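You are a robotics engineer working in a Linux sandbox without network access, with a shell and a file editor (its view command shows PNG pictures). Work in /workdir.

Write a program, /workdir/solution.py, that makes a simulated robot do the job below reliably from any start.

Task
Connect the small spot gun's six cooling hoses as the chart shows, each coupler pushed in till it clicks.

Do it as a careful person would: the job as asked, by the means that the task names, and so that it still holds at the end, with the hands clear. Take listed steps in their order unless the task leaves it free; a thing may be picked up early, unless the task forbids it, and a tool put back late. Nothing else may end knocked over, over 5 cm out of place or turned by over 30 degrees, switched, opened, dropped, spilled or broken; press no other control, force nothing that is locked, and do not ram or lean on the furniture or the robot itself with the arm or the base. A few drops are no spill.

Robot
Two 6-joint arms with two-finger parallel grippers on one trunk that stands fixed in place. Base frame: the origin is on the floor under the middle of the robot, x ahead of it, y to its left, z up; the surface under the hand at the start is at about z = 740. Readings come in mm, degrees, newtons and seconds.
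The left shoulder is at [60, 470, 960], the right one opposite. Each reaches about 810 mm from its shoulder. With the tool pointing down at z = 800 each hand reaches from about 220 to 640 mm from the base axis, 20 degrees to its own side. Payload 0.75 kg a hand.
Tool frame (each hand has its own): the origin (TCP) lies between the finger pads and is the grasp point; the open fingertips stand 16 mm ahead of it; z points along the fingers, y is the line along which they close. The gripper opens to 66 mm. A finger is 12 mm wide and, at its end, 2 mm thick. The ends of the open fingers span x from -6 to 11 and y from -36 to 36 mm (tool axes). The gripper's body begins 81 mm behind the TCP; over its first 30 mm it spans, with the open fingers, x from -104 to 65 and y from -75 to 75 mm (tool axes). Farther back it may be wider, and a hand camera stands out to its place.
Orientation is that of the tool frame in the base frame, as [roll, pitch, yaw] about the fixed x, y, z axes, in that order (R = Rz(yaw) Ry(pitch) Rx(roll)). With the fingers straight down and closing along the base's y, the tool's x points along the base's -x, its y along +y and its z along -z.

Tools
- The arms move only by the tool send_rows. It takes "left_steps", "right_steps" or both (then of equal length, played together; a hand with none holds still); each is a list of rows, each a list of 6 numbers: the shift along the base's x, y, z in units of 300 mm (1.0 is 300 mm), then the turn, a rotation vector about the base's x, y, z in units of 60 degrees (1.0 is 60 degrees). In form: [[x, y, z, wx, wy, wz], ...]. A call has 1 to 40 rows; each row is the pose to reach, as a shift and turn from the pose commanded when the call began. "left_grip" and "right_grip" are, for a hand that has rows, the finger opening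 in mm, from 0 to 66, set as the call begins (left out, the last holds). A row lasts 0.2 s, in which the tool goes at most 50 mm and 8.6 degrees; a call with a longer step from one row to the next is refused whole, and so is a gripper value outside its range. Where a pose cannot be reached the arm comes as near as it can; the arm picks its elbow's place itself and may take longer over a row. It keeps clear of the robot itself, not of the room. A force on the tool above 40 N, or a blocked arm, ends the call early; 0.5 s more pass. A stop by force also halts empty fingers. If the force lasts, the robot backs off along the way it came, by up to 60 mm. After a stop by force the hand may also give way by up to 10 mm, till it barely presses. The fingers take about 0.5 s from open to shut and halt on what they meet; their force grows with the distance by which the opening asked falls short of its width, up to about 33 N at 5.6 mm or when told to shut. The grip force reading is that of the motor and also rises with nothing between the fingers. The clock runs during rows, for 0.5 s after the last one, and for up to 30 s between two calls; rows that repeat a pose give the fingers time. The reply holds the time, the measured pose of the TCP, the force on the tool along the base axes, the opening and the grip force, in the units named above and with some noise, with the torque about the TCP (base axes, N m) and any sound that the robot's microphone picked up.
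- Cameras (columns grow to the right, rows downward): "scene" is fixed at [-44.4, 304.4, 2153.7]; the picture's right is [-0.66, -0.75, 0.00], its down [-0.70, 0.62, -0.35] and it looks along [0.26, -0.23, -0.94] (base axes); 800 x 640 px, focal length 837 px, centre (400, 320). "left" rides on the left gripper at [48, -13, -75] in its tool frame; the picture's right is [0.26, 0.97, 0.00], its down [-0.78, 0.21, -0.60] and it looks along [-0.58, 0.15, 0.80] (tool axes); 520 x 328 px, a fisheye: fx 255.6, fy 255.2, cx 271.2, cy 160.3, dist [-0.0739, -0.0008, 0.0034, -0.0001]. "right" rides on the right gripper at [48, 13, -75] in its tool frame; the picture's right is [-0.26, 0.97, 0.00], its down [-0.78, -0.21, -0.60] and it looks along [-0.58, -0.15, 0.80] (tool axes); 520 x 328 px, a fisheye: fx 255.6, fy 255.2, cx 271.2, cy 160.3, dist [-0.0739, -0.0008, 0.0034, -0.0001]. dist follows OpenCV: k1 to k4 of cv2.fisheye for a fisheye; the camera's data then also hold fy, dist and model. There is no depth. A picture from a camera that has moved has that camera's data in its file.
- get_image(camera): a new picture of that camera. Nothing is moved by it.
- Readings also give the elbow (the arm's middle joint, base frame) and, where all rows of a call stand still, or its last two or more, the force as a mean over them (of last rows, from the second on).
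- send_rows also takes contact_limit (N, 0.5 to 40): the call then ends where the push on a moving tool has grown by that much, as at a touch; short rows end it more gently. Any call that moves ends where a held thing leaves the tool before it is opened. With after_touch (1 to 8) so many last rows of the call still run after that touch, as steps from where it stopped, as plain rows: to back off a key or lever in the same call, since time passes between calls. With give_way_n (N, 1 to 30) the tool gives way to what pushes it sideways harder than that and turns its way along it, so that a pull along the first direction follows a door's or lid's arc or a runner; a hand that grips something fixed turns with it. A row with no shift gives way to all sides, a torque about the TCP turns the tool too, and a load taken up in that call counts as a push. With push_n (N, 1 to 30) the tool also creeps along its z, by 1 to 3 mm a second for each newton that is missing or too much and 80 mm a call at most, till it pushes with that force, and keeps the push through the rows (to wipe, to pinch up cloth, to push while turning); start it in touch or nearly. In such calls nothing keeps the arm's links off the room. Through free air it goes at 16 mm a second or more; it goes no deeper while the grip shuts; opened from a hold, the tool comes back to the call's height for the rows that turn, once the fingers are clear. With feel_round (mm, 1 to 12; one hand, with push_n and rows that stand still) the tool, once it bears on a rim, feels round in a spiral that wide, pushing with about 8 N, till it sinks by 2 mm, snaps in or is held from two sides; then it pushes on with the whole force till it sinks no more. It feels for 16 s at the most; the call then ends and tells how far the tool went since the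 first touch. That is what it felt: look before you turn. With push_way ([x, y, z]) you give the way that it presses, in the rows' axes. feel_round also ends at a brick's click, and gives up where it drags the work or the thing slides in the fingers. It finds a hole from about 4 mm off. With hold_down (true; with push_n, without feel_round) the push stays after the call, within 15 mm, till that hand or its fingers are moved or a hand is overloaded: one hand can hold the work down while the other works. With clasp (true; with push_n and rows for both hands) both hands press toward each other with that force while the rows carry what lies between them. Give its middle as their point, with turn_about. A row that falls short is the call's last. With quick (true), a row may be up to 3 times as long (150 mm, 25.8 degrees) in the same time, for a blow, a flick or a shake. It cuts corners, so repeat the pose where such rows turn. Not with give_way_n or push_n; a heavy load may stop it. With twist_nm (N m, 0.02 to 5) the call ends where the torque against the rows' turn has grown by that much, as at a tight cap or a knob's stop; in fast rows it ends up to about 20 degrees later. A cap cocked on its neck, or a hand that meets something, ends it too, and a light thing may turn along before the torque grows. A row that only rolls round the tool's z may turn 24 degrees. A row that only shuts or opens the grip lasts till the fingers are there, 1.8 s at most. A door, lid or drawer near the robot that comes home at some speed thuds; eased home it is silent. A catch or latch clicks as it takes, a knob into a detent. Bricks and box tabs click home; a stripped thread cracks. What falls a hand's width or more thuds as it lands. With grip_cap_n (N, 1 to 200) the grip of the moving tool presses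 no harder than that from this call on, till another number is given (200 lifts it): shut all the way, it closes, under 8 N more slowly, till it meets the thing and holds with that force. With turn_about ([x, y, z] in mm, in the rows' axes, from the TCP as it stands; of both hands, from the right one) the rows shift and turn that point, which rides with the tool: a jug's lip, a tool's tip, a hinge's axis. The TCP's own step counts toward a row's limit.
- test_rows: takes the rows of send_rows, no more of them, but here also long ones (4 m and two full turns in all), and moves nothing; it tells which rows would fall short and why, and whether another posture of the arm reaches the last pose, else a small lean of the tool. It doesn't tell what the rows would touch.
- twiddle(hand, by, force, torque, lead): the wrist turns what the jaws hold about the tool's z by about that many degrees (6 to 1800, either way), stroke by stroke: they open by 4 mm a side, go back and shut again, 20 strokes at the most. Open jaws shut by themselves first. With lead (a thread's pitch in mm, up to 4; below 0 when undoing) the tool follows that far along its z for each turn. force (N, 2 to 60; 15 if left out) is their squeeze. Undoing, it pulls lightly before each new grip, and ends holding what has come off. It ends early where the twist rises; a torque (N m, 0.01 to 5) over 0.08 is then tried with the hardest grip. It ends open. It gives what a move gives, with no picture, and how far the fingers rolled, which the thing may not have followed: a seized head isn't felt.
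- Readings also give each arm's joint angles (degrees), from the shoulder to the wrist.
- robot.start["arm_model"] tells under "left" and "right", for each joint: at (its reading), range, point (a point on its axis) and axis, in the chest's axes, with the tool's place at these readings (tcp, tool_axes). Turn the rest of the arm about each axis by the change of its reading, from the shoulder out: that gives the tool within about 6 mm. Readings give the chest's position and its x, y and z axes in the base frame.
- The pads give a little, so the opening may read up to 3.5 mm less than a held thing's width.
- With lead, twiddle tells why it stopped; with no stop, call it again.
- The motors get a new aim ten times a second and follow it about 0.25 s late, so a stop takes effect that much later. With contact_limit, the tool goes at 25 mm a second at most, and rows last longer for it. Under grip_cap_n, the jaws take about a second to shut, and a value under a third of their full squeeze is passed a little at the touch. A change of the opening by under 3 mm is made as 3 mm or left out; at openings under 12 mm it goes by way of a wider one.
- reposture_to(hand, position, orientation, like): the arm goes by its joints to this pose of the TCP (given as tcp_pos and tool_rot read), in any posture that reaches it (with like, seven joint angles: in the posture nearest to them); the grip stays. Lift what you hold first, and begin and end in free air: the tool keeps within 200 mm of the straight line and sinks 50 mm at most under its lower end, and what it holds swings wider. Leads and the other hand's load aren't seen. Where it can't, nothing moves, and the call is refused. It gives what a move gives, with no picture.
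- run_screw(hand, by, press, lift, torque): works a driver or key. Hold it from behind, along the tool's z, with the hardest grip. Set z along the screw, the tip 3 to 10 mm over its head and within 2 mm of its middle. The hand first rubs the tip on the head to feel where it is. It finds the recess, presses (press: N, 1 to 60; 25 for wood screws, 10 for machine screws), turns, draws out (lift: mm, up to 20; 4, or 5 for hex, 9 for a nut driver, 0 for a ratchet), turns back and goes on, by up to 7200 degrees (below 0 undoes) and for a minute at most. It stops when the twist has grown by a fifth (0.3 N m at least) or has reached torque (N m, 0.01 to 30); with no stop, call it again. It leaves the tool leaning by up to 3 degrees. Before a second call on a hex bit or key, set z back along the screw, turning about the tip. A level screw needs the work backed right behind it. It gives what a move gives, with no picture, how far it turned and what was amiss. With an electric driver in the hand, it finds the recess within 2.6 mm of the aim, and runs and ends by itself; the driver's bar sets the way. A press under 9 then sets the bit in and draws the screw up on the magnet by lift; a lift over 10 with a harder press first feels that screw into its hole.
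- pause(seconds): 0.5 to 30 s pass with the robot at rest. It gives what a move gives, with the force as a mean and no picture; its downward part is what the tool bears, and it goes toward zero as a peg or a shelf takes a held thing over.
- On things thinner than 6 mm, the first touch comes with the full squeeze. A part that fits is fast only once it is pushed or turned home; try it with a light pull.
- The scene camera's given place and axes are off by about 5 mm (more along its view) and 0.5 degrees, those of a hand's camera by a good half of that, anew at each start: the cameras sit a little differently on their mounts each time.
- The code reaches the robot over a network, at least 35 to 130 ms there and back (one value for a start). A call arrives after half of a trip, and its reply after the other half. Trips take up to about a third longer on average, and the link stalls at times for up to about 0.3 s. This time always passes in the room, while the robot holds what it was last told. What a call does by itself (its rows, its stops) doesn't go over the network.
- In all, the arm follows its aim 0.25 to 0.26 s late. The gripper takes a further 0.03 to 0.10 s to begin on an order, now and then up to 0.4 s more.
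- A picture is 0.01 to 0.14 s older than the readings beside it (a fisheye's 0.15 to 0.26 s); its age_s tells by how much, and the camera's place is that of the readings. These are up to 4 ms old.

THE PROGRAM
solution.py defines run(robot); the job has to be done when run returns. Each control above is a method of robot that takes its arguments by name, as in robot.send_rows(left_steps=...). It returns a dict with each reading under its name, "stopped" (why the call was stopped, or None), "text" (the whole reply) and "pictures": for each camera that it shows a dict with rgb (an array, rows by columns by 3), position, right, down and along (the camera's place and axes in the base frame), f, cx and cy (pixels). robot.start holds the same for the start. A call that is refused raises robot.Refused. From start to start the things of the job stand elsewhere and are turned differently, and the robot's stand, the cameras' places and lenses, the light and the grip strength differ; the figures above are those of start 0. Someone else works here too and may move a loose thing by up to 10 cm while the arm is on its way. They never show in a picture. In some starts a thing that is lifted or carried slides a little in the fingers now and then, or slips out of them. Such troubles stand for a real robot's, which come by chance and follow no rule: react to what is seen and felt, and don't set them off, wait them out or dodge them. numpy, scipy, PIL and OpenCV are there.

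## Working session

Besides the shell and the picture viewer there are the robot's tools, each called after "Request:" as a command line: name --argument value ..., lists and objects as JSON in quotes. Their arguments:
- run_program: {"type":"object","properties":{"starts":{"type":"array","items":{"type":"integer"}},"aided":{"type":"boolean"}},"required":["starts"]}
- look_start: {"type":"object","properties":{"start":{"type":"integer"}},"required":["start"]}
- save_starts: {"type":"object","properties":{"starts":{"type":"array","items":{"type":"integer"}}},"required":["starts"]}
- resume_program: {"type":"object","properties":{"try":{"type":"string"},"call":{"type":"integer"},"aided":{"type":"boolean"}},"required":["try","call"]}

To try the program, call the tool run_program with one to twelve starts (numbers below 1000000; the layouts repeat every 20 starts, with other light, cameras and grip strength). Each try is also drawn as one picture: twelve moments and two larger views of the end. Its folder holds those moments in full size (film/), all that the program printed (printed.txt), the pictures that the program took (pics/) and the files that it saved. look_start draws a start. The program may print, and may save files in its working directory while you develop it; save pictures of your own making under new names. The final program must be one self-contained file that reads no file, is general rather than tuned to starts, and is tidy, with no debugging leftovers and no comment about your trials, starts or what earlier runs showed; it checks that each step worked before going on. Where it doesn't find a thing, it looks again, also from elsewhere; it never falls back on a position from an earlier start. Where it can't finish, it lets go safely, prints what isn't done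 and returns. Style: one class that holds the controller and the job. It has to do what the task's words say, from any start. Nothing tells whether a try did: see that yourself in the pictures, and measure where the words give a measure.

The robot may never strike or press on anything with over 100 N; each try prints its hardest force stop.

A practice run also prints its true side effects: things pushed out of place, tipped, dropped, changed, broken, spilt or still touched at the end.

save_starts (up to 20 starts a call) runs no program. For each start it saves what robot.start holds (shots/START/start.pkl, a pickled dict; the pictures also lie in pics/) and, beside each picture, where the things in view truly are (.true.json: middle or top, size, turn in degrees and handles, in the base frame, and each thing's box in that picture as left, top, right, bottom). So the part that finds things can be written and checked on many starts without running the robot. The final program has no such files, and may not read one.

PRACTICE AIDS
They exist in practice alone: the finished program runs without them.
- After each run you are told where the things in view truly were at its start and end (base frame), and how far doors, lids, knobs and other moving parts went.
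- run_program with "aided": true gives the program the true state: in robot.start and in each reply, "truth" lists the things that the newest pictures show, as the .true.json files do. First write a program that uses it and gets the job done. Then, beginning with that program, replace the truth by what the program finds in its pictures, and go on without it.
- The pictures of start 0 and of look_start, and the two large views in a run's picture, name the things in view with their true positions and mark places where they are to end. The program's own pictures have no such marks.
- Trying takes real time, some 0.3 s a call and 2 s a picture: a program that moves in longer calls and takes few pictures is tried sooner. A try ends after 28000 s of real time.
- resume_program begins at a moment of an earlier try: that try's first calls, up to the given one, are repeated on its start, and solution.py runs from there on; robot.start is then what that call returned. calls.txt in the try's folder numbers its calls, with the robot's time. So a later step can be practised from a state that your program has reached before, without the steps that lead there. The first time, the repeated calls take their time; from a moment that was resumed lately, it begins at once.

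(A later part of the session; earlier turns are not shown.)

```bash
cd /workdir; sed -n 680,1030p main.py
```

```text
        return False

    def calibrate(self, hand):
        """Finds the camera's true place by the fingertips, and the gun as this hand sees it."""
        frames = []
        for name in ('B1A' if hand == 'left' else 'CD6'):
            socket = socket_pose(self.gun, name)
            view = socket @ pose([-95, 0, 35]) @ holding(20)
            for place in (pose(-60 * EX) @ raised(view, TRAVEL_Z), raised(view, TRAVEL_Z), view):
                self.go(hand, place, opening=66)
                self.grip(hand, 66)
                pic, tool = self.picture(hand), self.tool(hand)
                frames.append(pic['rgb'])
            edges = finger_edges(self.reading[hand + '_width'])
            silhouette = dict(pic, rgb=np.maximum.reduce(frames))
            fingers, _, support = fit(silhouette, tool, lambda T: edges, [2.5, 2.5, 3.5, .01, .01, .01])
            DEBUG_FIT(silhouette, fingers, edges, support)  #D
            print(hand, 'fingers', apply(inv(tool), fingers[:3, 3]), support.mean().round(2))  #D
            if support.mean() < .6:
                continue
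            self.camera_shift[hand] -= apply(inv(tool), fingers[:3, 3])
            pic['position'] += (tool - fingers)[:3, 3]
            found, count = fit_socket(pic, socket, name, self.plugged, None, [10, 10, 8, 3, 3, 4])
            print(hand, 'socket', (found - socket)[:3, 3], rotvec(found), count.round())  #D
            if count > 70:
                self.true_up(hand, name, found)
                self.offset[hand] = self.gun_offset[hand]
                return True
        return False

    def survey(self):
        """Traces all hoses in a new picture of the scene."""
        self.scene = self.picture('scene')
        blank_gun(self.scene, self.gun)
        self.hoses, self.in_doubt = [], False
        for colour in CHART:
            readings = trace_hoses(self.scene, colour, self.gun, self.plugged)
            least, hoses = readings[0]
            self.hoses += hoses
            for hose in filter(self.half_done, hoses):
                rivals = [other for cost, others in readings if cost < least + 6 for other in others
                          if other.ends[0].socket == hose.ends[0].socket]
                self.in_doubt |= any(norm(other.path[-1] - hose.path[-1]) > 12 for other in rivals)
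            DEBUG_READINGS(self, colour, readings)  #D

    def half_done(self, hose):
        return bool(hose.ends[0].socket) and PARTNER[hose.ends[0].socket] not in self.plugged

    # Planning

    def strain(self, hand, poses):
        return strain(self.shoulder[hand], [T @ inv(self.gun_skew[hand]) for T in poses])

    def grasps(self, hose, path, coupler, behind, tilts, flips=(0,)):
        """Ways to take a hose by the coupler at the end of its path, or that far behind the coupler."""
        thing = coupler
        if behind:
            i = len(path) - 1 - round((behind - STUB) / TRACE_STEP)
            thing = level_pose(path[i], bearing(path[i + 2] - path[i - 2]))
        x, y, _ = apply(inv(self.gun), thing[:3, 3])
        if x < TABLE_EDGE_X + 3 or y > TABLE_EDGE_Y + 8 or thing[2, 3] > LYING_Z + 1:
            return
        own = hose_balls(hose)
        along = abs(np.arange(len(own)) - norm(own[:, :3] - thing[:3, 3], axis=1).argmin())
        others = np.vstack([own[along > 14]] + [hose_balls(other) for other in self.hoses if other is not hose])
        covered = behind or cdist(others[:, :2], apply(thing, [15 * EX, TIP * EX])[:, :2]).min() < 10
        clear = pose(12 * EZ) @ thing @ pose(-35 * EX if covered else (0, 0, 0))
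        way_out = [pose(10 * EZ) @ thing, clear, pose(min(-70 - x, 0) * EX) @ raised(clear, CARRY_Z)]
        for tilt, flip in itertools.product(tilts, flips):
            held = level_pose((0, 0, 0), flip) @ holding(tilt, 4.5 if behind else 8.5)
            tool = thing @ held
            room = min(clearance(hovering(tool), LOOK_OPENING, self.gun_balls) - 4,
                       *(clearance(T @ held, GRASP_OPENING, self.gun_balls) for T in (thing, clear)))
            crowding = 3 - min(clearance(tool @ pose(-k * EZ), GRASP_OPENING, others) for k in (0, 20))
            for hand in HANDS if room > 2 else ():
                way = [raised(hovering(tool), TRAVEL_Z), hovering(tool), tool] + [T @ held for T in way_out]
                failed = sum(1 + (hand == who) for who, where in self.failures if norm(where - thing[:3, 3]) < 15)
                cost = (self.strain(hand, [self.parking(hand)] + way) + max(12 - room, 0)
                        + 4 * max(crowding, 0) + 8 * failed + .1 * abs(tilt - 20) + .08 * behind)
                if cost < np.inf:
                    yield Grasp(cost, hand, hose.colour, thing, behind, held, way_out)

    def approach(self, name, roll):
        """Poses of a coupler above and before its socket, and pressed home."""
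        socket, rolled = socket_pose(self.gun, name), turn(roll * EX)
        return [socket @ pose(place, rolled) for place in
                ([-TIP - 24, 0, CARRY_Z - SOCKET_Z], [-TIP - 24, 0, 14], [SEATED + 8, 0, 0])]

    def plug_plans(self, grasps, name, winding=None):
        """Ways to take a coupler straight to a socket; winding is the turn that leaves its hose a plain loop."""
        for grasp in grasps:
            shoulder, outward = self.shoulder[grasp.hand], 1 if grasp.hand == 'left' else -1
            hemmed = any(SOCKET_Y[other] - SOCKET_Y[name] == 36 * outward for other in self.plugged)
            for roll in np.array([0, 8, 16] + [24] * (not hemmed)) * -outward:
                way = [T @ grasp.held for T in grasp.way_out[-1:] + self.approach(name, roll)]
                stretch = max(52 - joints_at(shoulder, way[-1])[2], 0)
                cost = grasp.cost + self.strain(grasp.hand, way) + .3 * stretch + (.3 if hemmed else .12) * abs(roll)
                spin = tool_yaw(shoulder, way[-1]) - tool_yaw(shoulder, way[0])
                if abs(spin - (wrap(spin) if winding is None else winding)) > 180:
                    cost += 35
                if cost < np.inf:
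                    yield Plan(cost, grasp, name, roll)

    def easy_to_plug(self, coupler, name):
        """Whether one hand can take a coupler from there and plug it."""
        def within_reach(hand, poses):
            return self.strain(hand, [T @ holding(20) for T in poses]) < 6

        return any(within_reach(hand, [raised(coupler, CARRY_Z), coupler])
                   and within_reach(hand, self.approach(name, -16 if hand == 'left' else 16)) for hand in HANDS)

    def shift_plan(self, hose, path, grasp, name, winding):
        """Where to lay a hose's end so that it lies clear and can be plugged from there."""
        socket = socket_pose(self.gun, name)[:3, 3]
        others = np.vstack([hose_balls(other) for other in self.hoses if other is not hose] + [self.gun_balls[:1]])
        spots = apply(self.gun, lattice(np.arange(TABLE_EDGE_X + 45, -90, 15), np.arange(-480, 300, 15), [0]))
        spots[:, 2] = LYING_Z
        if hose.ends[0].socket:
            spots = spots[abs(norm(spots - path[0], axis=1) - 290) < 90]
        yaw = bearing(grasp.thing[:3, 0])
        yaws = yaw + np.clip(wrap(bearing(spots - path[len(path) // 4]) - yaw), -40, 40)
        if winding is not None and abs(winding) > 150:
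            yaws = np.full(len(spots), yaw + np.sign(winding) * 80)
        room = np.min([cdist((spots + s * heading(yaws))[:, :2], others[:, :2]).min(1) for s in (-25, 0, 25)], 0)
        moved = norm(spots - path[-1], axis=1)
        costs = np.maximum(40 - room, 0) + .04 * moved + .02 * norm(spots - socket, axis=1) + 50 * (moved < 60)
        for i in np.argsort(costs)[:250]:
            coupler = level_pose(spots[i], yaws[i])
            goal = coupler @ pose([-min(grasp.behind, 110), 0, grasp.thing[2, 3] - LYING_Z])
            way = [T @ grasp.held for T in (grasp.way_out[-1], raised(goal, CARRY_Z - 30), goal)]
            if self.easy_to_plug(coupler, name) and self.strain(grasp.hand, way) < 8:
                return Plan(grasp.cost + .3 * costs[i] + 25 + 8 * self.shifts, grasp, None, goal)
        return None

    def end_plans(self, hose, path, end, names, winding=None):
        """Ways to plug a hose's end into one of the named sockets, or else to shift it."""
        plans = []
        if end is not None:
            grasps = list(self.grasps(hose, path, end.pose, 0, (20, 28, 12)))
            doubt = 60 * self.in_doubt + 60 * max(.6 - end.score, 0)
            plans = [plan._replace(cost=plan.cost + doubt)
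                     for name in names for plan in self.plug_plans(grasps, name, winding)]
        if min((plan.cost for plan in plans), default=np.inf) > 25:
            grasps = [grasp for behind in [0] * (end is not None) + list(range(50, 280, 15))
                      for grasp in self.grasps(hose, path, end and end.pose, behind, (0, 20), (0, 180))]
            for grasp in sorted(grasps, key=lambda grasp: grasp.cost)[:8]:
                plan = self.shift_plan(hose, path, grasp, names[0], winding)
                if plan:
                    return plans + [plan]
        return plans

    def second_end_plans(self, hose):
        first = hose.ends[0].socket
        name = PARTNER[first]
        turned = wrap(np.diff(bearing(np.diff(hose.path, axis=0)), prepend=180)).sum()
        winding = 180 * np.sign(SOCKET_Y[first] - SOCKET_Y[name]) - turned
        return self.end_plans(hose, hose.path, hose.ends[1] if hose.ends[1:] else None, [name], winding)

    def first_end_plans(self, hose):
        """Plans for both ends of a loose hose; they cost more where the other end would need a shift."""
        pairs = [pair for pair in CHART[hose.colour] if not set(pair) & set(self.plugged)]
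        ends = [(hose.path[::-1], hose.ends[0]), (hose.path, hose.ends[1] if hose.ends[1:] else None)]
        for path, end in ends if pairs else ():
            names = [pair[int(path[-1, 1] < path[0, 1])] for pair in pairs]
            extra = {None: 0}
            for name in names:
                socket = socket_pose(self.gun, name)[:3, 3] * [1, 1, 0] + [-100, 0, LYING_Z]
                away = path[0] - socket
                dragged = level_pose(socket + away * min(400 / norm(away), 1), bearing(path[0] - path[4]))
                extra[name] = 0 if self.easy_to_plug(dragged, PARTNER[name]) else 6
            for plan in self.end_plans(hose, path, end, names):
                yield plan._replace(cost=plan.cost + extra[plan.socket])

    def best_plan(self):
        """Finishes a hose that is half done, and else starts one, the nearer to the gun the sooner."""
        plans = [plan for hose in filter(self.half_done, self.hoses) for plan in self.second_end_plans(hose)]
        if not plans:
            gaps = [(max(-apply(inv(self.gun), hose.path)[:, 0].max(), 0), k)
                    for k, hose in enumerate(self.hoses) if not hose.ends[0].socket]
            for gap, k in sorted(gaps):
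                delay = .3 * min(gap, 120) + .1 * gap
                if delay < min((plan.cost for plan in plans), default=np.inf):
                    plans += [plan._replace(cost=plan.cost + delay) for plan in self.first_end_plans(self.hoses[k])]
        return min(plans, key=lambda plan: plan.cost, default=None)

    # Handling

    def pick(self, grasp):
        """Takes hold of the thing and lifts it; tells whether it is held."""
        hand, centre, on_hose = grasp.hand, grasp.thing[:3, 3], bool(grasp.behind)
        self.skew[hand] = pose(rotation=turn(rotvec(self.gun_skew[hand]) * EZ))
        hover = hovering(pose(self.offset[hand]) @ grasp.thing @ grasp.held)
        if not self.go(hand, raised(hover, TRAVEL_Z), hover, opening=LOOK_OPENING):
            return False
        pic = self.picture(hand)
        offset, match = register(self.scene, pic, centre, self.offset[hand])
        doubts = ([.1, 3, 3, .01, 1, 8], [.1, 2, 3, .01, 1, 4]) if on_hose else ([4, 3, 5, .01, 3, 5], [2, 2, 3, .01, 2, 3])
        thing, share = fit_thing(pic, pose(offset) @ grasp.thing, grasp.colour, on_hose, doubts[0])
        print('  hover: reg', offset, round(match, 2), 'fit', thing[:3, 3] - centre, rotvec(inv(grasp.thing) @ thing), round(share, 2))  #D
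        if match < .45 or share < .35:
            return False
        self.go(hand, thing @ grasp.held @ pose(-20 * EZ), opening=GRASP_OPENING, stride=15)
        thing, share = fit_thing(self.picture(hand), thing, grasp.colour, on_hose, doubts[1])
        print('  near: fit', thing[:3, 3] - centre, rotvec(inv(grasp.thing) @ thing), round(share, 2))  #D
        if share < .35:
            return False
        self.offset[hand] = (self.offset[hand] + thing[:3, 3] - centre) / 2
        for height in (7, 2, 0):
            self.go(hand, thing @ grasp.held @ pose(-height * EZ), stride=10)
            print('   at', apply(inv(thing), (self.tool(hand) @ inv(grasp.held))[:3, 3]), self.reading[hand + '_ft_force'])  #D
        self.grip(hand, 0, grip_cap_n=15 if on_hose else 200)
        print('  width', self.reading[hand + '_width'], self.reading[hand + '_finger_force'])  #D
        if self.holds(grasp):
            shift = pose((self.tool(hand) - grasp.thing @ grasp.held)[:3, 3])
            self.go(hand, *(shift @ T @ grasp.held for T in grasp.way_out), stride=15)
        return self.holds(grasp)

    def holds(self, grasp):
        low, high = (3, 11) if grasp.behind else (12.5, 18.5)
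        return low < self.reading[grasp.hand + '_width'] < high

    def lay_down(self, grasp, goal):
        goal = pose(self.offset[grasp.hand] + 4 * EZ) @ goal
        for height, stride in ((CARRY_Z - 30, 20), (goal[2, 3] + 12, 15), (0, 8)):
            self.go(grasp.hand, raised(goal, height) @ grasp.held, stride=stride)
        self.let_go(grasp.hand)

    def sight(self, grasp, name, held, doubt):
        """The tool's pose in the held coupler's frame, or None if coupler or socket aren't seen as they should be."""
        hand = grasp.hand
        pic, tool = self.picture(hand), self.tool(hand)
        play = np.array([3, 1, 3, .01, 5, 2]) * min(doubt / 3, 1)
        coupler, share = fit_thing(pic, tool @ inv(held), grasp.colour, False, play)
        socket, count = fit_socket(pic, self.socket(hand, name), name, self.plugged, coupler, [doubt] * 3 + [doubt / 4] * 3)
        slip = grasp.held @ inv(tool) @ coupler
        print('  sight: slip', slip[:3, 3], rotvec(slip), round(share, 2), 'socket', (socket - socket_pose(self.gun, name))[:3, 3], rotvec(socket), round(count), 'tip', apply(inv(socket) @ coupler, TIP * EX))  #D
        firm = self.holds(grasp) and abs(slip[0, 3]) < 6 and abs(slip[2, 3]) < 5 and norm(rotvec(slip)) < 14
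        if not firm or share < .35 or count < 25:
            return None
        self.true_up(hand, name, socket)
        return inv(coupler) @ tool

    def socket(self, hand, name):
        """A socket's pose as this hand finds it."""
        return pose(self.gun_offset[hand]) @ socket_pose(self.gun, name)

    def aim(self, hand, name, held, tip):
        """The tool's pose that lines the coupler up with the socket, its tip at that place of the socket's frame."""
        socket, axes = self.socket(hand, name), (self.tool(hand) @ inv(held))[:3, :3]
        lined_up = turn(np.degrees(np.cross(axes[:, 0], socket[:3, 0]))) @ axes
        return pose(apply(socket, tip - TIP * EX), lined_up) @ held

    def push_in(self, hand, name, held, aside):
        """Feeds the coupler into the bore in small steps, then pushes it home; tells whether it clicked."""
        def tip():
            return apply(inv(self.socket(hand, name)) @ self.tool(hand) @ inv(held), TIP * EX)

        def ahead(step):
            return self.aim(hand, name, held, (tip()[0] + step) * EX + aside)

        for _ in range(12):
            if tip()[0] < 0:
                self.go(hand, ahead(3), gain=.85)
                print('   tip', tip(), self.reading[hand + '_ft_force'])  #D
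        sag, clicked = self.sag(hand), False
        for force, least_depth in PUSHES:
            if clicked or not least_depth < tip()[0] < 24:
                break
            if not self.press(hand, ahead(2.5), held, sag, force):
                sag = np.zeros(6)
            clicked = 'snap' in self.reading['text']
            print('   press', force, tip(), self.reading[hand + '_ft_force'], 'STOP' * bool(self.reading['stopped']), 'SNAP' * clicked)  #D
        self.press(hand, self.tool(hand), held, sag, 0)
        return clicked

    def plug(self, grasp, name, roll):
        """Carries the held coupler to its socket and pushes it in; tells whether it clicked."""
        hand = grasp.hand
        self.skew[hand] = self.gun_skew[hand]
        self.go(hand, *(pose(self.gun_offset[hand]) @ T @ grasp.held for T in self.approach(name, roll)[:2]), stride=20)
        held = self.sight(grasp, name, grasp.held, 6)
        for aside in ([0, 0, 0], [0, 0, 0], [0, 0, 0], [0, 0, 1.2], [0, 1.2, 0], [0, -1.2, 0], [0, 0, -1.2]):
            if held is None:
                break
            for gap in (19, 14):
                self.go(hand, self.aim(hand, name, held, -gap * EX), stride=12)
            held = self.sight(grasp, name, held, 2)
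            if held is not None:
                if self.push_in(hand, name, held, np.array(aside)):
                    return True
                for gap in (8, 24):
                    self.go(hand, self.aim(hand, name, held, -gap * EX), stride=6)
                held = self.sight(grasp, name, held, 4)
        return False

    def carry_out(self, plan):
        """Tells whether the plan worked. The hand ends empty."""
        grasp = plan.grasp
        if not self.pick(grasp):
            self.let_go(grasp.hand)
            return False
        if plan.socket is None:
            self.lay_down(grasp, plan.goal)
            self.shifts += 1
        elif self.plug(grasp, plan.socket, plan.goal):
            self.let_go(grasp.hand)
            self.plugged.append(plan.socket)
            self.shifts, self.failures = 0, []
        else:
            if self.holds(grasp):
                self.go(grasp.hand, self.approach(plan.socket, plan.goal)[0] @ grasp.held, grasp.way_out[-1] @ grasp.held)
                self.lay_down(grasp, grasp.thing)
            return False
        return True

    def run(self):
        for hand in HANDS:
            self.park(hand)
        if not self.locate_gun():
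            print('Nothing is connected: the gun was not found.')
            return
        for hand in HANDS:
            ready = self.calibrate(hand)
            self.park(hand)
            if not ready:
                print(f'Nothing is connected: the {hand} hand did not see the sockets.')
                return
        for _ in range(45):
            self.survey()
            if len(self.plugged) == len(SOCKET_Y):
                break
            plan = self.best_plan()
            DEBUG_PLAN(self, plan)  #D
            if plan:
                if not self.carry_out(plan):
                    self.failures.append((plan.grasp.hand, plan.grasp.thing[:3, 3]))
                    print('  FAILED')  #D
                self.park(plan.grasp.hand)
        left = ['-'.join(sorted(pair)) for pairs in CHART.values() for pair in pairs if not set(pair) <= set(self.plugged)]
        print('Not connected: ' + ', '.join(left) if left else 'All six hoses are connected.')


def run(robot):
    HoseFitter(robot).run()
```

```bash
cd /workdir; cat debug_tail.py; echo ------; cat build.py; echo ------; cat sim2.py; echo ------; cat summ.py; echo -----; cat t9.py; echo -----; cat t17.py; echo ----; cat t19.py; echo ----; cat geo.py
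```

```text
# ---- development only
import time as _time, pickle as _pickle, os as _os
np.set_printoptions(precision=1, suppress=True, linewidth=220)
_D = dict(n=0, log=[], t0=_time.time(), cycle=0, ims=[], limit=LIMIT)
def DEBUG_FIT(pic, T, edges, support):
    if 'dbg' not in pic:
        pic['dbg'] = cv2.resize(pic['rgb'][..., ::-1], None, fx=2, fy=2, interpolation=cv2.INTER_CUBIC)
        _D['n'] += 1; pic['dbgn'] = _D['n']
    for p, g in zip(pixels(pic, apply(T, edges.points)), support):
        if abs(p).max() < 3000: cv2.circle(pic['dbg'], tuple((p * 2 + .5).round().astype(int).tolist()), 1, (0, 255, 0) if g > .3 else (255, 0, 255), -1)
    cv2.imwrite('f%02d_%03d.jpg' % (_D['cycle'], pic['dbgn']), pic['dbg'])
def DEBUG_SEND(s, hand):
    r = s.reading
    _D['log'].append((_D['cycle'], hand, s.command[hand], s.side[hand], {k: v for k, v in r.items() if k not in ('pictures', 'truth')}))
    odd = [l for l in r['text'].split('\n') if not l.startswith(('left_', 'right_', 'left j', 'right j', 'chest', 't:', 'stops so', 'heard: snap', 'Waits')) and l.strip()]
    if odd: print('   !!', r['t'], hand, [l[:75] for l in odd])
def DEBUG_READINGS(s, colour, readings):
    print(' ', colour, [round(c) for c, _ in readings[:4]], [[e.socket or (tuple(e.pose[:2, 3].round().astype(int).tolist()), round(float(e.score), 2)) for e in h.ends] for h in readings[0][1]], 'DOUBT' * s.in_doubt)
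    if colour == 'red': _top(s, None)
def _top(s, plan):
    S = .8; x1 = s.gun[0, 3] + 70; y1 = s.gun[1, 3] + 420; p = s.scene; c = p['position']
    xs = x1 - np.arange(int(420 * S)) / S; ys = y1 - np.arange(int(1000 * S)) / S
    o = sample(p['rgb'], pixels(p, lattice(xs, ys, [LYING_Z]))).reshape(len(xs), len(ys), 3)[..., ::-1].copy()
    def uv(P):
        P = np.atleast_2d(P); P = c + (P - c) * ((LYING_Z - c[2]) / (P[:, 2] - c[2]))[:, None]
        return np.column_stack([(y1 - P[:, 1]) * S, (x1 - P[:, 0]) * S])
    for k, h in enumerate(s.hoses):
        col = [(0, 255, 255), (0, 255, 0), (255, 255, 255)][k % 3]
        cv2.polylines(o, [(uv(h.path) * 16).astype(np.int32)], False, col, 1, cv2.LINE_AA, 4)
        for e in h.ends: cv2.circle(o, tuple(uv(e.pose[:3, 3])[0].astype(int).tolist()), 10, col, 1, cv2.LINE_AA)
    lab = '%d' % (_D['cycle'] + 1)
    if plan:
        a = uv(plan.grasp.thing[:3, 3])[0].astype(int).tolist()
        b = uv((socket_pose(s.gun, plan.socket) if plan.socket else plan.goal)[:3, 3])[0].astype(int).tolist()
        cv2.arrowedLine(o, a, b, (255, 0, 255), 1, cv2.LINE_AA, tipLength=.05); lab += ' %s %s' % (plan.grasp.hand, plan.socket)
    cv2.putText(o, lab, (3, 18), 0, .6, (0, 255, 255), 2)
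    cv2.imwrite('top%02d.jpg' % (_D['cycle'] + 1), o)
    _pickle.dump(dict(log=_D['log'], state={k: v for k, v in s.__dict__.items() if k not in ('robot', 'reading', 'scene', 'hoses', 'picture')}), open('log.pkl', 'wb'))
    _pickle.dump(dict(state={k: v for k, v in s.__dict__.items() if k not in ('robot', 'reading', 'scene', 'hoses', 'picture', 'gun_balls')}, t=s.reading['t']), open('state%02d.pkl' % (_D['cycle'] + 1), 'wb'))
def DEBUG_PLAN(s, plan):
    _top(s, plan); _D['cycle'] += 1
    g = plan and plan.grasp
    print('== %d t=%.0f real=%.0f' % (_D['cycle'], s.reading['t'], _time.time() - _D['t0']), plan and (round(plan.cost), g.hand, g.colour, g.thing[:2, 3], 'yaw', round(bearing(g.thing[:3, 0])), 'behind', g.behind, 'tilt', round(np.degrees(np.arccos(-g.held[2, 2]))), 'gc', round(g.cost), '->', plan.socket, int(plan.goal) if plan.socket else plan.goal[:2, 3]))
    if _D['cycle'] > _D['limit']: raise _Done
class _Done(Exception): pass
def run(robot):
    try: HoseFitter(robot).run()
    except _Done: pass
------
import sys,re
s=open('/workdir/main.py').read()
if sys.argv[1]=='final':
    s=''.join(l for l in s.splitlines(True) if not l.rstrip().endswith('#D'))
else:
    s+=open('/workdir/debug_tail.py').read().replace('LIMIT',sys.argv[1])
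open('/workdir/solution.py','w').write(s)
------
import pickle,numpy as np,cv2,sys,time
from numpy.linalg import norm
from main import unit,heading,bearing,lattice
LINKS=20
def dragged(shapes,node,way,anchored,released,SP=540,steps=4,iters=3,damp=.02,shrink=1,settle=4):
    count=len(shapes);rows=np.arange(count);links=np.diff(shapes,axis=1)
    angles=np.unwrap(np.arctan2(links[...,1],links[...,0]));state=np.column_stack([shapes[:,0],angles])
    marks=np.column_stack([np.zeros(count,int),np.full(count,LINKS),node])
    levers=shrink*norm(links,axis=-1)[:,None]*(marks[...,None]>np.arange(LINKS))
    bends=np.diff(np.eye(LINKS+2)[2:],axis=0);K=SP*bends.T@bends
    link=2+np.minimum(node,LINKS-1);rest=state.copy()
    def places(s): return s[:,None,:2]+levers@np.stack([np.cos(s[:,2:]),np.sin(s[:,2:])],-1)
    legs=[(a+(b-a)*t,1) for a,b in zip(way,way[1:]) for t in np.arange(1,steps+1)/steps]+[(way[-1],0)]*settle
    for aim,held in legs:
        held=np.maximum(held,~released)
        goal=places(state);goal[:,2]=aim[:,:2]
        turned=rest.copy();turned[rows,link]+=np.radians(aim[:,2])
        clamp=np.zeros_like(state);clamp[rows,link]=100*SP*held;clamp[:,2]+=100*SP*anchored
        slid=np.full((count,3),10.)
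        for _ in range(iters):
            weight=1/np.maximum(slid,.1);weight[:,2]=10*held;weight[:,0]+=10*anchored
            J=np.concatenate([np.tile(np.eye(2),(count,3,1,1)),levers[:,:,None]*np.stack([-np.sin(state[:,2:]),np.cos(state[:,2:])],1)[:,None]],-1).reshape(count,6,-1)
            JW=J.transpose(0,2,1)*np.repeat(weight,2,1)[:,None]
            pull=JW@(goal-places(state)).reshape(count,6,1)+(clamp*(turned-state)-state@K)[...,None]
            state=state+np.linalg.solve(JW@J+K+(clamp+damp*SP*(np.arange(22)>1))[:,None]*np.eye(LINKS+2),pull)[...,0]
            slid=norm(places(state)-goal,axis=-1)
    st=shrink*norm(links,axis=-1)[...,None]*np.stack([np.cos(state[:,2:]),np.sin(state[:,2:])],-1)
    return np.concatenate([state[:,None,:2],st],1).cumsum(1)
M=[m for m in pickle.load(open('/workdir/tmp/moves.pkl','rb')) if not(m['anchored'] and m['plug']) and (m['s'],m['c']) not in((1,6),(10,5),(10,6))]
P0=np.array([m['P0'] for m in M]);P1=np.array([m['P1'] for m in M]);an=np.array([m['anchored'] for m in M]);li=np.array([m['i'] for m in M]);way=np.array([m['way'] for m in M]);stay=np.array([m['plug'] for m in M])
b=np.arange(len(M));way[:,:,:2]+=P0[b,li][:,None]-way[:,:1,:2];w=way[...,[0,1,3]]
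way=np.stack([w[:,0],w[:,2],w[:,3]-np.where(stay[:,None],[38,0,0],0),w[:,3]])
free=np.where(~an&(li==20),0,20)
def errs(**k):
    P=dragged(P0,li,way,an,~stay,**k);return P,norm(P-P1,axis=-1)[b,free],norm(P-P1,axis=-1).mean(1)
if __name__=='__main__':
    R=[]
    for SP in (250,350,450,550,700):
      for steps,iters in ((3,3),(4,4),(6,4),(8,8)):
        for damp in (.01,.1,.5):
          for shrink in (1,.985):
            k=dict(SP=SP,steps=steps,iters=iters,damp=damp,shrink=shrink);t=time.time();P,e,m=errs(**k)
            R.append((np.log1p(e/15).mean()+np.log1p(m/10).mean(),k,np.percentile(e,[25,50,75,90]).round(),np.percentile(m,[50,90]).round(),round(time.time()-t,3)))
    R.sort(key=lambda r:r[0])
    for r in R[:14]: print(r)
    pickle.dump((0,errs(**R[0][1])[0]),open('/workdir/tmp/simfit.pkl','wb'))
------
import sys,re,glob,os
for d in sys.argv[1:]:
    f=d+'/dbg.txt' if os.path.exists(d+'/dbg.txt') else d+'/printed.txt'
    out=[]
    for c in open(f).read().split('\n== ')[1:]:
        h=c.split('\n')[0];n=h.split()[0]
        m=re.search(r"\((\d+), '(.)\w+', '(.)\w+', array\(\[ *([-\d.]+) *, *([-\d.]+) *\]\).*'behind', (\d+).*'->', (\S+),",h)
        if not m: out.append(n+':none');continue
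        s='%s:%s%s(%.0f,%.0f)%s>%s'%(n,m[2].upper(),m[3],float(m[4]),float(m[5]),'' if m[6]=='0' else 'h'+m[6],m[7].strip("'").replace('None','~'))
        k=len(re.findall('press 1 ',c));s+='x%d'%k if k>1 else ''
        if 'FAILED' in c:
            s+=' F['+('body' if "robot's b" in c else 'reach' if 'out of reach' in c else 'force' if 'force on' in c and not k else 'left' if 'left the tool' in c else 'plug' if k else 'sight' if 'sight' in c else 'grip' if 'width' in c else 'look')+']'
        out.append(s)
    print(d.split('_')[-1],' '.join(out));print()
-----
import os,time,pickle,sys
os.makedirs('/workdir/tmp',exist_ok=True);os.chdir('/workdir/tmp');sys.path.insert(0,'/workdir')
from solution import *
import solution as S
from geo import load
class R: pass
for s in range(20):
    r=R();r.start=pickle.load(open(f'/workdir/shots/{s}/start.pkl','rb'))
    f=HoseFitter(r)
    if s==0:
        T=f.tool('left');print(abs(tool_at(f.shoulder['left'],joints_at(f.shoulder['left'],T))-T).max(),joints_at(f.shoulder['left'],T))
    f.picture=lambda c:load(f'/workdir/shots/{s}/pics/000_scene.png')
    t=time.time();f.locate_gun();f.survey();t1=time.time();p=f.best_plan();DEBUG_PLAN(f,p);print(round(t1-t,1),round(time.time()-t1,1))
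-----
import os,time,pickle,sys,glob
sys.path.insert(0,'/workdir')
from sol_018 import *
from geo import load
from multiprocessing import Pool
def job(s):
    d=f'/workdir/runs/018_start{s}';out=[]
    pics=sorted(glob.glob(d+'/pics/*_scene.png'))
    pics=pics[-25:]
    for c in range(1,26):
        st=pickle.load(open(d+f'/state{c:02d}.pkl','rb'))['state']
        p=load(pics[c-1]);blank_gun(p,st['gun'])
        H=[(h.colour,h.path,[tuple(e) for e in h.ends]) for col in CHART for h in trace_hoses(p,col,st['gun'],st['plugged'])[0][1]]
        out.append(dict(pic=pics[c-1],gun=st['gun'],plugged=st['plugged'],hoses=H,offset=st['offset'],skew=st['gun_skew']))
    pickle.dump(out,open(f'/workdir/tmp/tr{s}.pkl','wb'))
if __name__=='__main__':
    t=time.time();Pool(2).map(job,range(12),1);print(time.time()-t)
----
import pickle,numpy as np
from scipy.spatial.distance import cdist
for s in range(12):
    TR=pickle.load(open(f'tmp/tr{s}.pkl','rb'));o=[]
    for c,t in enumerate(TR,1):
        H=t['hoses'];f=''
        if len(H)<6:f+='m'
        f+='n'*sum(len(h[2])<2 for h in H)
        f+='o'*sum((cdist(a[1][:,:2],b[1][:,:2]).min(1)<4).mean()>.35 for i,a in enumerate(H) for b in H[:i] if a[0]==b[0])
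        if f:o.append(f'{c}{f}')
    print(s,' '.join(o))
----
import numpy as np, cv2
def project(cam,P):
    P=np.asarray(P,float)
    d=P-np.asarray(cam['position'])
    x=d@np.asarray(cam['right']);y=d@np.asarray(cam['down']);z=d@np.asarray(cam['along'])
    if cam.get('model')=='fisheye':
        r=np.hypot(x,y);th=np.arctan2(r,z);k=cam['dist']
        td=th*(1+k[0]*th**2+k[1]*th**4+k[2]*th**6+k[3]*th**8)
        s=td/np.maximum(r,1e-9)
        return np.stack([cam['f']*x*s+cam['cx'],cam['fy']*y*s+cam['cy']],-1)
    return np.stack([cam['f']*x/z+cam['cx'],cam['f']*y/z+cam['cy']],-1)
def ortho(cam,rgb,z,x0=130,x1=900,y0=-520,y1=520,s=1.0):
    xs=np.arange(x1,x0,-1/s);ys=np.arange(y1,y0,-1/s)
    Y,X=np.meshgrid(ys,xs)
    uv=project(cam,np.stack([X,Y,np.full_like(X,z)],-1)).astype(np.float32)
    return cv2.remap(rgb,uv[...,0],uv[...,1],cv2.INTER_CUBIC)
import json
def load(path):
    cam=json.load(open(path.replace('.png','.json')))
    for k in('position','right','down','along'):cam[k]=np.array(cam[k],float)
    cam['rgb']=cv2.imread(path)[...,::-1].copy()
    return cam
def rays(cam,uv):
    uv=np.asarray(uv,float)
    x=(uv[...,0]-cam['cx'])/cam['f'];y=(uv[...,1]-cam['cy'])/cam.get('fy',cam['f'])
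    if cam.get('model')=='fisheye':
        td=np.hypot(x,y);th=td.copy();k=cam['dist']
        for _ in range(8):
            th=td/(1+k[0]*th**2+k[1]*th**4+k[2]*th**6+k[3]*th**8)
        s=np.sin(th)/np.maximum(td,1e-9)
        d=np.stack([x*s,y*s,np.cos(th)],-1)
    else:
        d=np.stack([x,y,np.ones_like(x)],-1);d/=np.linalg.norm(d,axis=-1,keepdims=True)
    return d@np.array([cam['right'],cam['down'],cam['along']])
def face(cam,x,y0,y1,z0,z1,s=3):
    ys=np.arange(y1,y0,-1/s);zs=np.arange(z1,z0,-1/s)
    Y,Z=np.meshgrid(ys,zs)
    uv=project(cam,np.stack([np.full_like(Y,x),Y,Z],-1)).astype(np.float32)
    return cv2.remap(cam['rgb'],uv[...,0],uv[...,1],cv2.INTER_CUBIC)
```

```bash
cd /workdir; python3 summ.py runs/018_start{0,1,2,3,4,5,6,7,8,9,10,11}; ls runs/018_start0 | head -30; cat mont.py; cat simdraw.py
```

```text
start0 1:Rr(342,-360)>D 2:Rr(396,40)h95>~ 3:Rr(391,34)>5 4:Lr(405,376)>~ 5:Lr(275,362)>B 6:Lr(363,-21)h125>~ 7:Rr(400,-138)>4 8:Rb(316,-283)>C 9:Lb(298,192)>2 10:Lb(254,276)>A 11:Lb(246,-133)>1 12:Rb(208,-321)>E F[body] 13:Lb(208,178)>3 F[reach] 14:Rb(208,-321)>E F[body] 15:Lb(208,178)>3 F[reach] 16:Lr(334,322)>~ 17:Rr(388,-433)>F 18:Rr(342,-66)>6 19:Rb(208,-321)>E F[body] 20:Lb(208,178)>3 F[reach] 21:Rb(208,-321)>E F[body] 22:Rb(208,178)>3 F[body] 23:Lb(208,178)>3 F[reach] 24:Rb(208,-267)h50>~ F[reach] 25:Lb(208,128)h50>~

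start1 1:Lr(398,182)>B 2:Rr(394,-197)>4 3:Rr(364,-178)>D 4:Rr(338,-61)h275>~ 5:Lr(324,241)>5 6:Rb(296,-328)>C 7:Lb(289,76)h80>~ F[grip] 8:Lb(306,168)>2 9:Lb(302,308)>A 10:Lb(264,-125)>1 F[reach] 11:Lb(278,7)h125>~ 12:Lb(296,-23)>1 13:Rb(221,-266)>E F[body] 14:Lb(234,232)>3 F[body] 15:Rb(221,-266)>E F[body] 16:Lb(234,232)>3 F[body] 17:Lb(223,183)h50>~ F[body] 18:Rb(221,-266)>E F[body] 19:Rb(223,-211)h50>~ F[body] 20:Rb(224,-181)h80>~ F[body] 21:Lb(219,153)h80>~ F[body] 22:Lb(234,232)>3 F[body] 23:Lb(224,-151)h110>~ F[body] 24:Lb(218,138)h95>~ F[body] 25:Rb(224,-196)h65>~

start2 1:Lr(458,348)>~ 2:Lr(391,293)>B 3:Rr(348,-214)>4 4:Lb(347,326)>A 5:Rb(291,-152)>1 F[left] 6:Lb(418,28)h65>~ F[grip] 7:Lb(389,28)h95>~ F[look] 8:Lb(359,27)h125>~ F[grip] 9:Rb(405,26)h80>~ F[look] 10:Lb(344,32)h140>~ 11:Lb(406,47)h80>~ F[look] 12:Lb(391,52)h95>~ F[grip] 13:Lb(364,63)h125>~ F[grip] 14:Lb(350,70)h140>~ F[grip] 15:Lb(338,80)h155>~ F[grip] 16:Lb(389,50)h95>~ F[grip] 17:Lb(376,57)h110>~ F[grip] 18:Lb(350,71)h140>~ F[grip] 19:Lb(408,44)h80>~ F[grip] 20:Lb(334,82)h170>~ F[look] 21:Lb(423,39)h65>~ F[grip] 22:Lb(423,38)h65>~ F[grip] 23:Lb(390,50)h95>~ F[grip] 24:Lb(368,59)h125>~ F[look] 25:Lb(408,43)h80>~

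start3 1:Rb(390,-352)>C 2:Rb(383,-79)h230>~ 3:Lb(394,70)>2 4:Rr(403,-197)>~ 5:Rr(391,-234)>D F[plug] 6:Rr(327,-288)>D 7:Lr(364,196)>5 F[left] 8:Lr(360,203)>5 9:Lb(370,390)>A 10:Lb(260,-104)>1 F[reach] 11:Lb(257,-47)h50>~ 12:Lb(300,35)>1 13:Lr(382,238)>B 14:Lr(334,-28)h155>~ 15:Lr(318,24)>4 16:Rb(225,-323)>E F[body] 17:Lb(230,175)>3 F[reach] 18:Lr(386,143)h245>~ 19:Rr(328,158)>F 20:Rr(350,-100)h200>~ F[grip] 21:Lr(365,102)>~ 22:Rr(254,8)>6 F[reach] 23:Rr(249,10)>6 F[reach] 24:Rr(248,11)>6 F[body] 25:Rr(258,-206)h215>~

start4 1:Rr(305,-302)>D 2:Rr(405,65)h110>~ 3:Rr(400,112)>5 4:Lb(306,90)>2 5:Rb(380,-338)>C 6:Rb(267,-274)>E 7:Rb(224,100)>3 F[reach] 8:Rb(216,98)>3 F[body] 9:Rb(216,98)>3 F[reach] 10:Rb(216,98)>3 F[body] 11:Lb(230,42)h50>~ F[body] 12:Rb(300,-155)h260>~ 13:Rb(209,-253)h215>~ 14:Rb(226,-608)h50>~ F[look] 15:Rb(211,-311)h215>~ F[look] 16:Rb(240,-311)h245>~ F[grip] 17:Rb(255,-306)h260>~ 18:Rb(208,-292)h215>~ F[look] 19:Rb(238,-293)h245>~ 20:Rb(208,-268)h215>~ 21:Rb(208,-276)h215>~ F[look] 22:Rb(237,-284)h245>~ 23:Rb(232,-581)h65>~ F[force] 24:Rb(212,-603)h50>~ F[force] 25:Rb(234,-565)h95>~

start5 1:Rr(423,-354)>D 2:Rr(417,-66)h245>~ 3:Rr(366,-416)h50>~ 4:Rr(460,-326)>5 5:Lr(436,151)>~ 6:Lr(348,338)>B 7:Rr(437,-64)h50>~ 8:Lr(372,-86)>4 F[look] 9:Lr(372,-86)>4 F[look] 10:Lr(328,162)h245>~ 11:Rr(380,-157)>~ F[left] 12:Rr(389,-97)h50>~ 13:Rr(436,-68)>~ 14:Lr(327,-5)>4 F[sight] 15:Lr(332,-28)>4 16:Rb(279,-296)>C 17:Lb(370,182)>2 18:Rb(344,-282)>E 19:Lb(348,161)>3 F[grip] 20:Lb(350,160)>3 F[sight] 21:Lb(350,158)>3 F[grip] 22:Lb(356,158)>3 F[left] 23:Lb(347,22)h140>~ 24:Lb(368,151)>3 25:Lb(268,378)>A

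start6 1:Rb(314,-295)>C 2:Rb(381,1)h170>~ 3:Lb(404,130)h80>~ 4:Lb(384,139)>2x2 5:Lr(290,308)>B 6:Rr(318,-166)>4 7:Lr(308,283)>5 8:Rr(384,-264)>D 9:Lb(250,-127)>1x2 10:Lb(246,430)>A F[reach] 11:Lb(246,430)>A F[reach] 12:Lb(230,376)h50>~ F[body] 13:Lb(246,430)>A F[reach] 14:Lb(228,361)h65>~ F[body] 15:Lb(223,332)h95>~ F[body] 16:Lb(218,317)h110>~ F[body] 17:Lb(218,302)h125>~ F[body] 18:Lb(219,287)h140>~ F[reach] 19:Lb(230,376)h50>~ F[body] 20:Lb(242,201)h230>~ 21:Lb(325,454)h50>~ 22:Lb(403,386)>A 23:Rb(211,-260)>E F[body] 24:Lb(201,238)>3 F[body] 25:Rb(212,-260)>E

start7 1:Lr(356,346)>B 2:Rr(323,-105)h50>~ 3:Rr(350,-54)h50>~ F[look] 4:Rr(341,-42)h65>~ 5:Rr(330,-91)h50>~ F[look] 6:Rr(323,-62)h80>~ 7:Rr(370,-41)h50>~ 8:Rr(349,-79)h50>~ 9:Rr(362,-10)h50>~ F[look] 10:Lr(350,-1)h65>~ 11:Rr(339,-34)h65>~ 12:Rr(322,-63)h80>~ 13:Rr(372,-38)h50>~ 14:Rr(337,-65)h50>~ 15:Lr(348,8)h50>~ 16:Rr(335,-36)h50>~ 17:Rr(328,-72)h65>~ 18:Rr(369,-40)h50>~ F[grip] 19:Rr(355,-33)h65>~ 20:Rr(327,-66)h50>~ 21:Lr(339,8)h80>~ F[force] 22:Lr(327,17)h95>~ 23:Rr(339,-34)h65>~ F[force] 24:Lr(320,-12)h95>~ 25:Lr(355,14)h50>~

start8 1:Lr(398,470)>B 2:Lr(461,75)h80>~ 3:Lr(419,34)>4x2 4:Rr(416,-88)>F F[left] 5:Rb(459,-242)>E 6:Rb(428,-16)h260>~ 7:Rb(409,56)h155>~ 8:Lb(387,118)>3 9:Rr(425,-46)h65>~ 10:Rr(378,-191)>F 11:Rr(425,33)h170>~ 12:Rr(464,42)>6 13:Lb(318,414)>A 14:Lb(328,-16)>1 15:Lb(286,244)>2 16:Rb(288,-206)>C 17:none 18:none 19:none 20:none 21:none 22:none 23:none 24:none 25:none

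start9 1:Lr(364,102)>B 2:Lr(397,-51)h140>~ 3:Rr(404,-103)h50>~ 4:Rr(386,-103)>4 5:Rb(410,-396)>~ 6:Rr(326,-176)>D 7:Lr(270,202)>5 8:Lr(416,358)>~ 9:Rb(283,-385)>E F[force] 10:Lb(234,308)>A F[reach] 11:Rb(284,-385)>Ex2 12:Rb(215,82)>3 F[body] 13:Rb(223,24)h50>~ F[reach] 14:Rb(215,82)>3 F[body] 15:Rb(215,82)>3 F[reach] 16:Rb(226,3)h80>~ F[reach] 17:Lb(212,86)>~ F[body] 18:Lb(220,32)h50>~ F[reach] 19:Lb(226,2)h80>~ 20:Lb(374,86)>3 21:Lb(265,-79)>1 F[sight] 22:Lb(261,92)h170>~ 23:Lb(266,55)>1 24:Lb(360,249)h200>~ 25:Lb(398,278)h65>~

start10 1:Rb(400,-294)>E 2:Rb(376,6)h200>~ 3:Lb(415,109)h65>~ 4:Lb(333,124)>3 5:Rr(507,-275)>~ 6:Lr(306,62)>5 7:Rr(392,-282)>D 8:Lr(452,463)>~ 9:Lr(393,394)>B 10:Lr(356,108)h185>~ 11:Lr(417,-84)>4 12:Lr(330,442)>6x2 13:Rr(327,-134)>F 14:Lb(314,390)>2 15:Rb(274,-145)>C 16:Lb(256,240)>A F[reach] 17:Lb(256,241)>A F[reach] 18:Rb(260,-257)>~ F[reach] 19:Lb(246,184)h50>~ F[body] 20:Lb(244,170)h65>~ F[body] 21:Rb(263,-208)h50>~ F[reach] 22:Lb(256,240)>A F[reach] 23:Lb(242,155)h80>~ F[body] 24:Rb(260,-193)h65>~ F[reach] 25:Rb(258,-178)h80>~

start11 1:Rr(413,-375)>D 2:Rr(449,-66)h185>~ 3:Rr(434,28)>5 4:Lr(412,272)>Bx2 5:Rr(367,-222)>4 F[sight] 6:Rr(369,-220)>4 7:Rb(354,-289)>C 8:Lb(344,182)>2 9:Rb(290,-340)>E F[left] 10:Lb(301,250)>A 11:Lb(310,-31)h140>~ 12:Lb(241,265)h200>~ 13:Lb(246,283)h200>~ 14:Lb(238,247)h200>~ 15:Lb(251,232)h215>~ 16:Lb(251,225)h215>~ 17:Lb(251,219)h215>~ 18:Lb(253,213)h215>~ 19:Lb(240,278)>1 20:Rb(296,-344)>E 21:Rb(285,46)>3x2 22:none 23:none 24:none 25:none

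calls.txt
f00_001.jpg
f00_002.jpg
f00_003.jpg
f00_004.jpg
f01_005.jpg
f01_006.jpg
f01_007.jpg
f01_008.jpg
f02_009.jpg
f02_010.jpg
f03_011.jpg
f03_012.jpg
f03_013.jpg
f03_014.jpg
f04_015.jpg
f04_016.jpg
f05_017.jpg
f05_018.jpg
f05_019.jpg
f05_020.jpg
f06_021.jpg
f06_022.jpg
f07_023.jpg
f07_024.jpg
f07_025.jpg
f07_026.jpg
f08_027.jpg
f08_028.jpg
f08_029.jpg
import sys,cv2,numpy as np,os
def mont(files,out,cols=3,scale=1.0,crop=None):
    ims=[]
    for f in files:
        im=cv2.imread(f) if isinstance(f,str) else f
        if crop: im=im[crop[1]:crop[3],crop[0]:crop[2]]
        im=cv2.resize(im,None,fx=scale,fy=scale,interpolation=cv2.INTER_CUBIC if scale>1 else cv2.INTER_AREA)
        if isinstance(f,str): cv2.putText(im,os.path.basename(f)[:-4],(3,14),0,0.5,(0,255,255),1)
        ims.append(im)
    H=max(i.shape[0] for i in ims);W=max(i.shape[1] for i in ims)
    rows=(len(ims)+cols-1)//cols
    M=np.zeros((rows*H,cols*W,3),np.uint8)
    for k,im in enumerate(ims):
        M[k//cols*H:k//cols*H+im.shape[0],k%cols*W:k%cols*W+im.shape[1]]=im
    cv2.imwrite(out,M)
if __name__=='__main__':
    a=sys.argv[1:]
    crop=None
    if ',' in a[2]: crop=[int(v) for v in a.pop(2).split(',')]
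    mont(a[2:],'/workdir/v/m.png',int(a[0]),float(a[1]),crop)
from sim3 import *
from mont import mont
par,P=pickle.load(open('/workdir/tmp/simfit.pkl','rb'))
ims=[]
for m,p in zip(M,P):
    im=np.full((95,225,3),255,np.uint8);g=m['gun'][:2,3]
    uv=lambda Q:(np.column_stack([g[1]+380-Q[:,1],g[0]+30-Q[:,0]])*.25*16).astype(np.int32)
    cv2.line(im,(0,7),(225,7),(200,200,200))
    for Q,c in ((m['P0'],(170,170,170)),(m['P1'],(0,150,0)),(p,(0,0,255))): cv2.polylines(im,[uv(Q)],False,c,1,cv2.LINE_AA,4)
    cv2.circle(im,tuple((uv(m['P0'])[m['i']]//16).tolist()),2,(0,0,0),-1)
    cv2.putText(im,'%d/%d'%(m['s'],m['c']),(2,90),0,.35,(0,0,0));cv2.rectangle(im,(0,0),(224,94),(0,0,0));ims.append(im)
mont(ims,'/workdir/v/m.png',7,1)
```

View /workdir/start0/pics/000_scene.png

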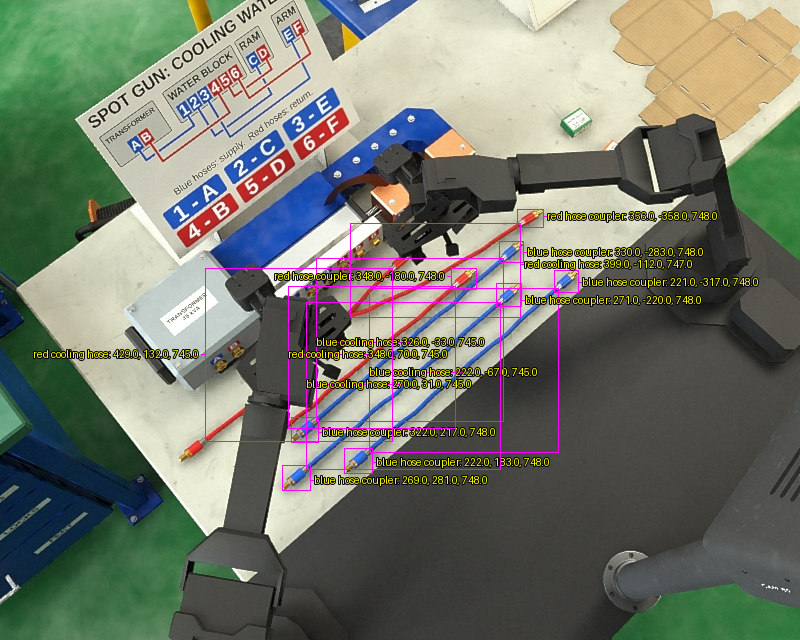

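```bash
cd /workdir; python3 mont.py 3 .75 runs/018_start0/top{01,02,03,04,05,06,07,08,09,10,11,12,16,17,18}.jpg; cp v/m.png v/a.png; python3 mont.py 3 .75 runs/018_start{1,2,3,4,5,6,7,8,9,10,11}/top01.jpg; cp v/m.png v/b.png
```

```text
(no output)
```

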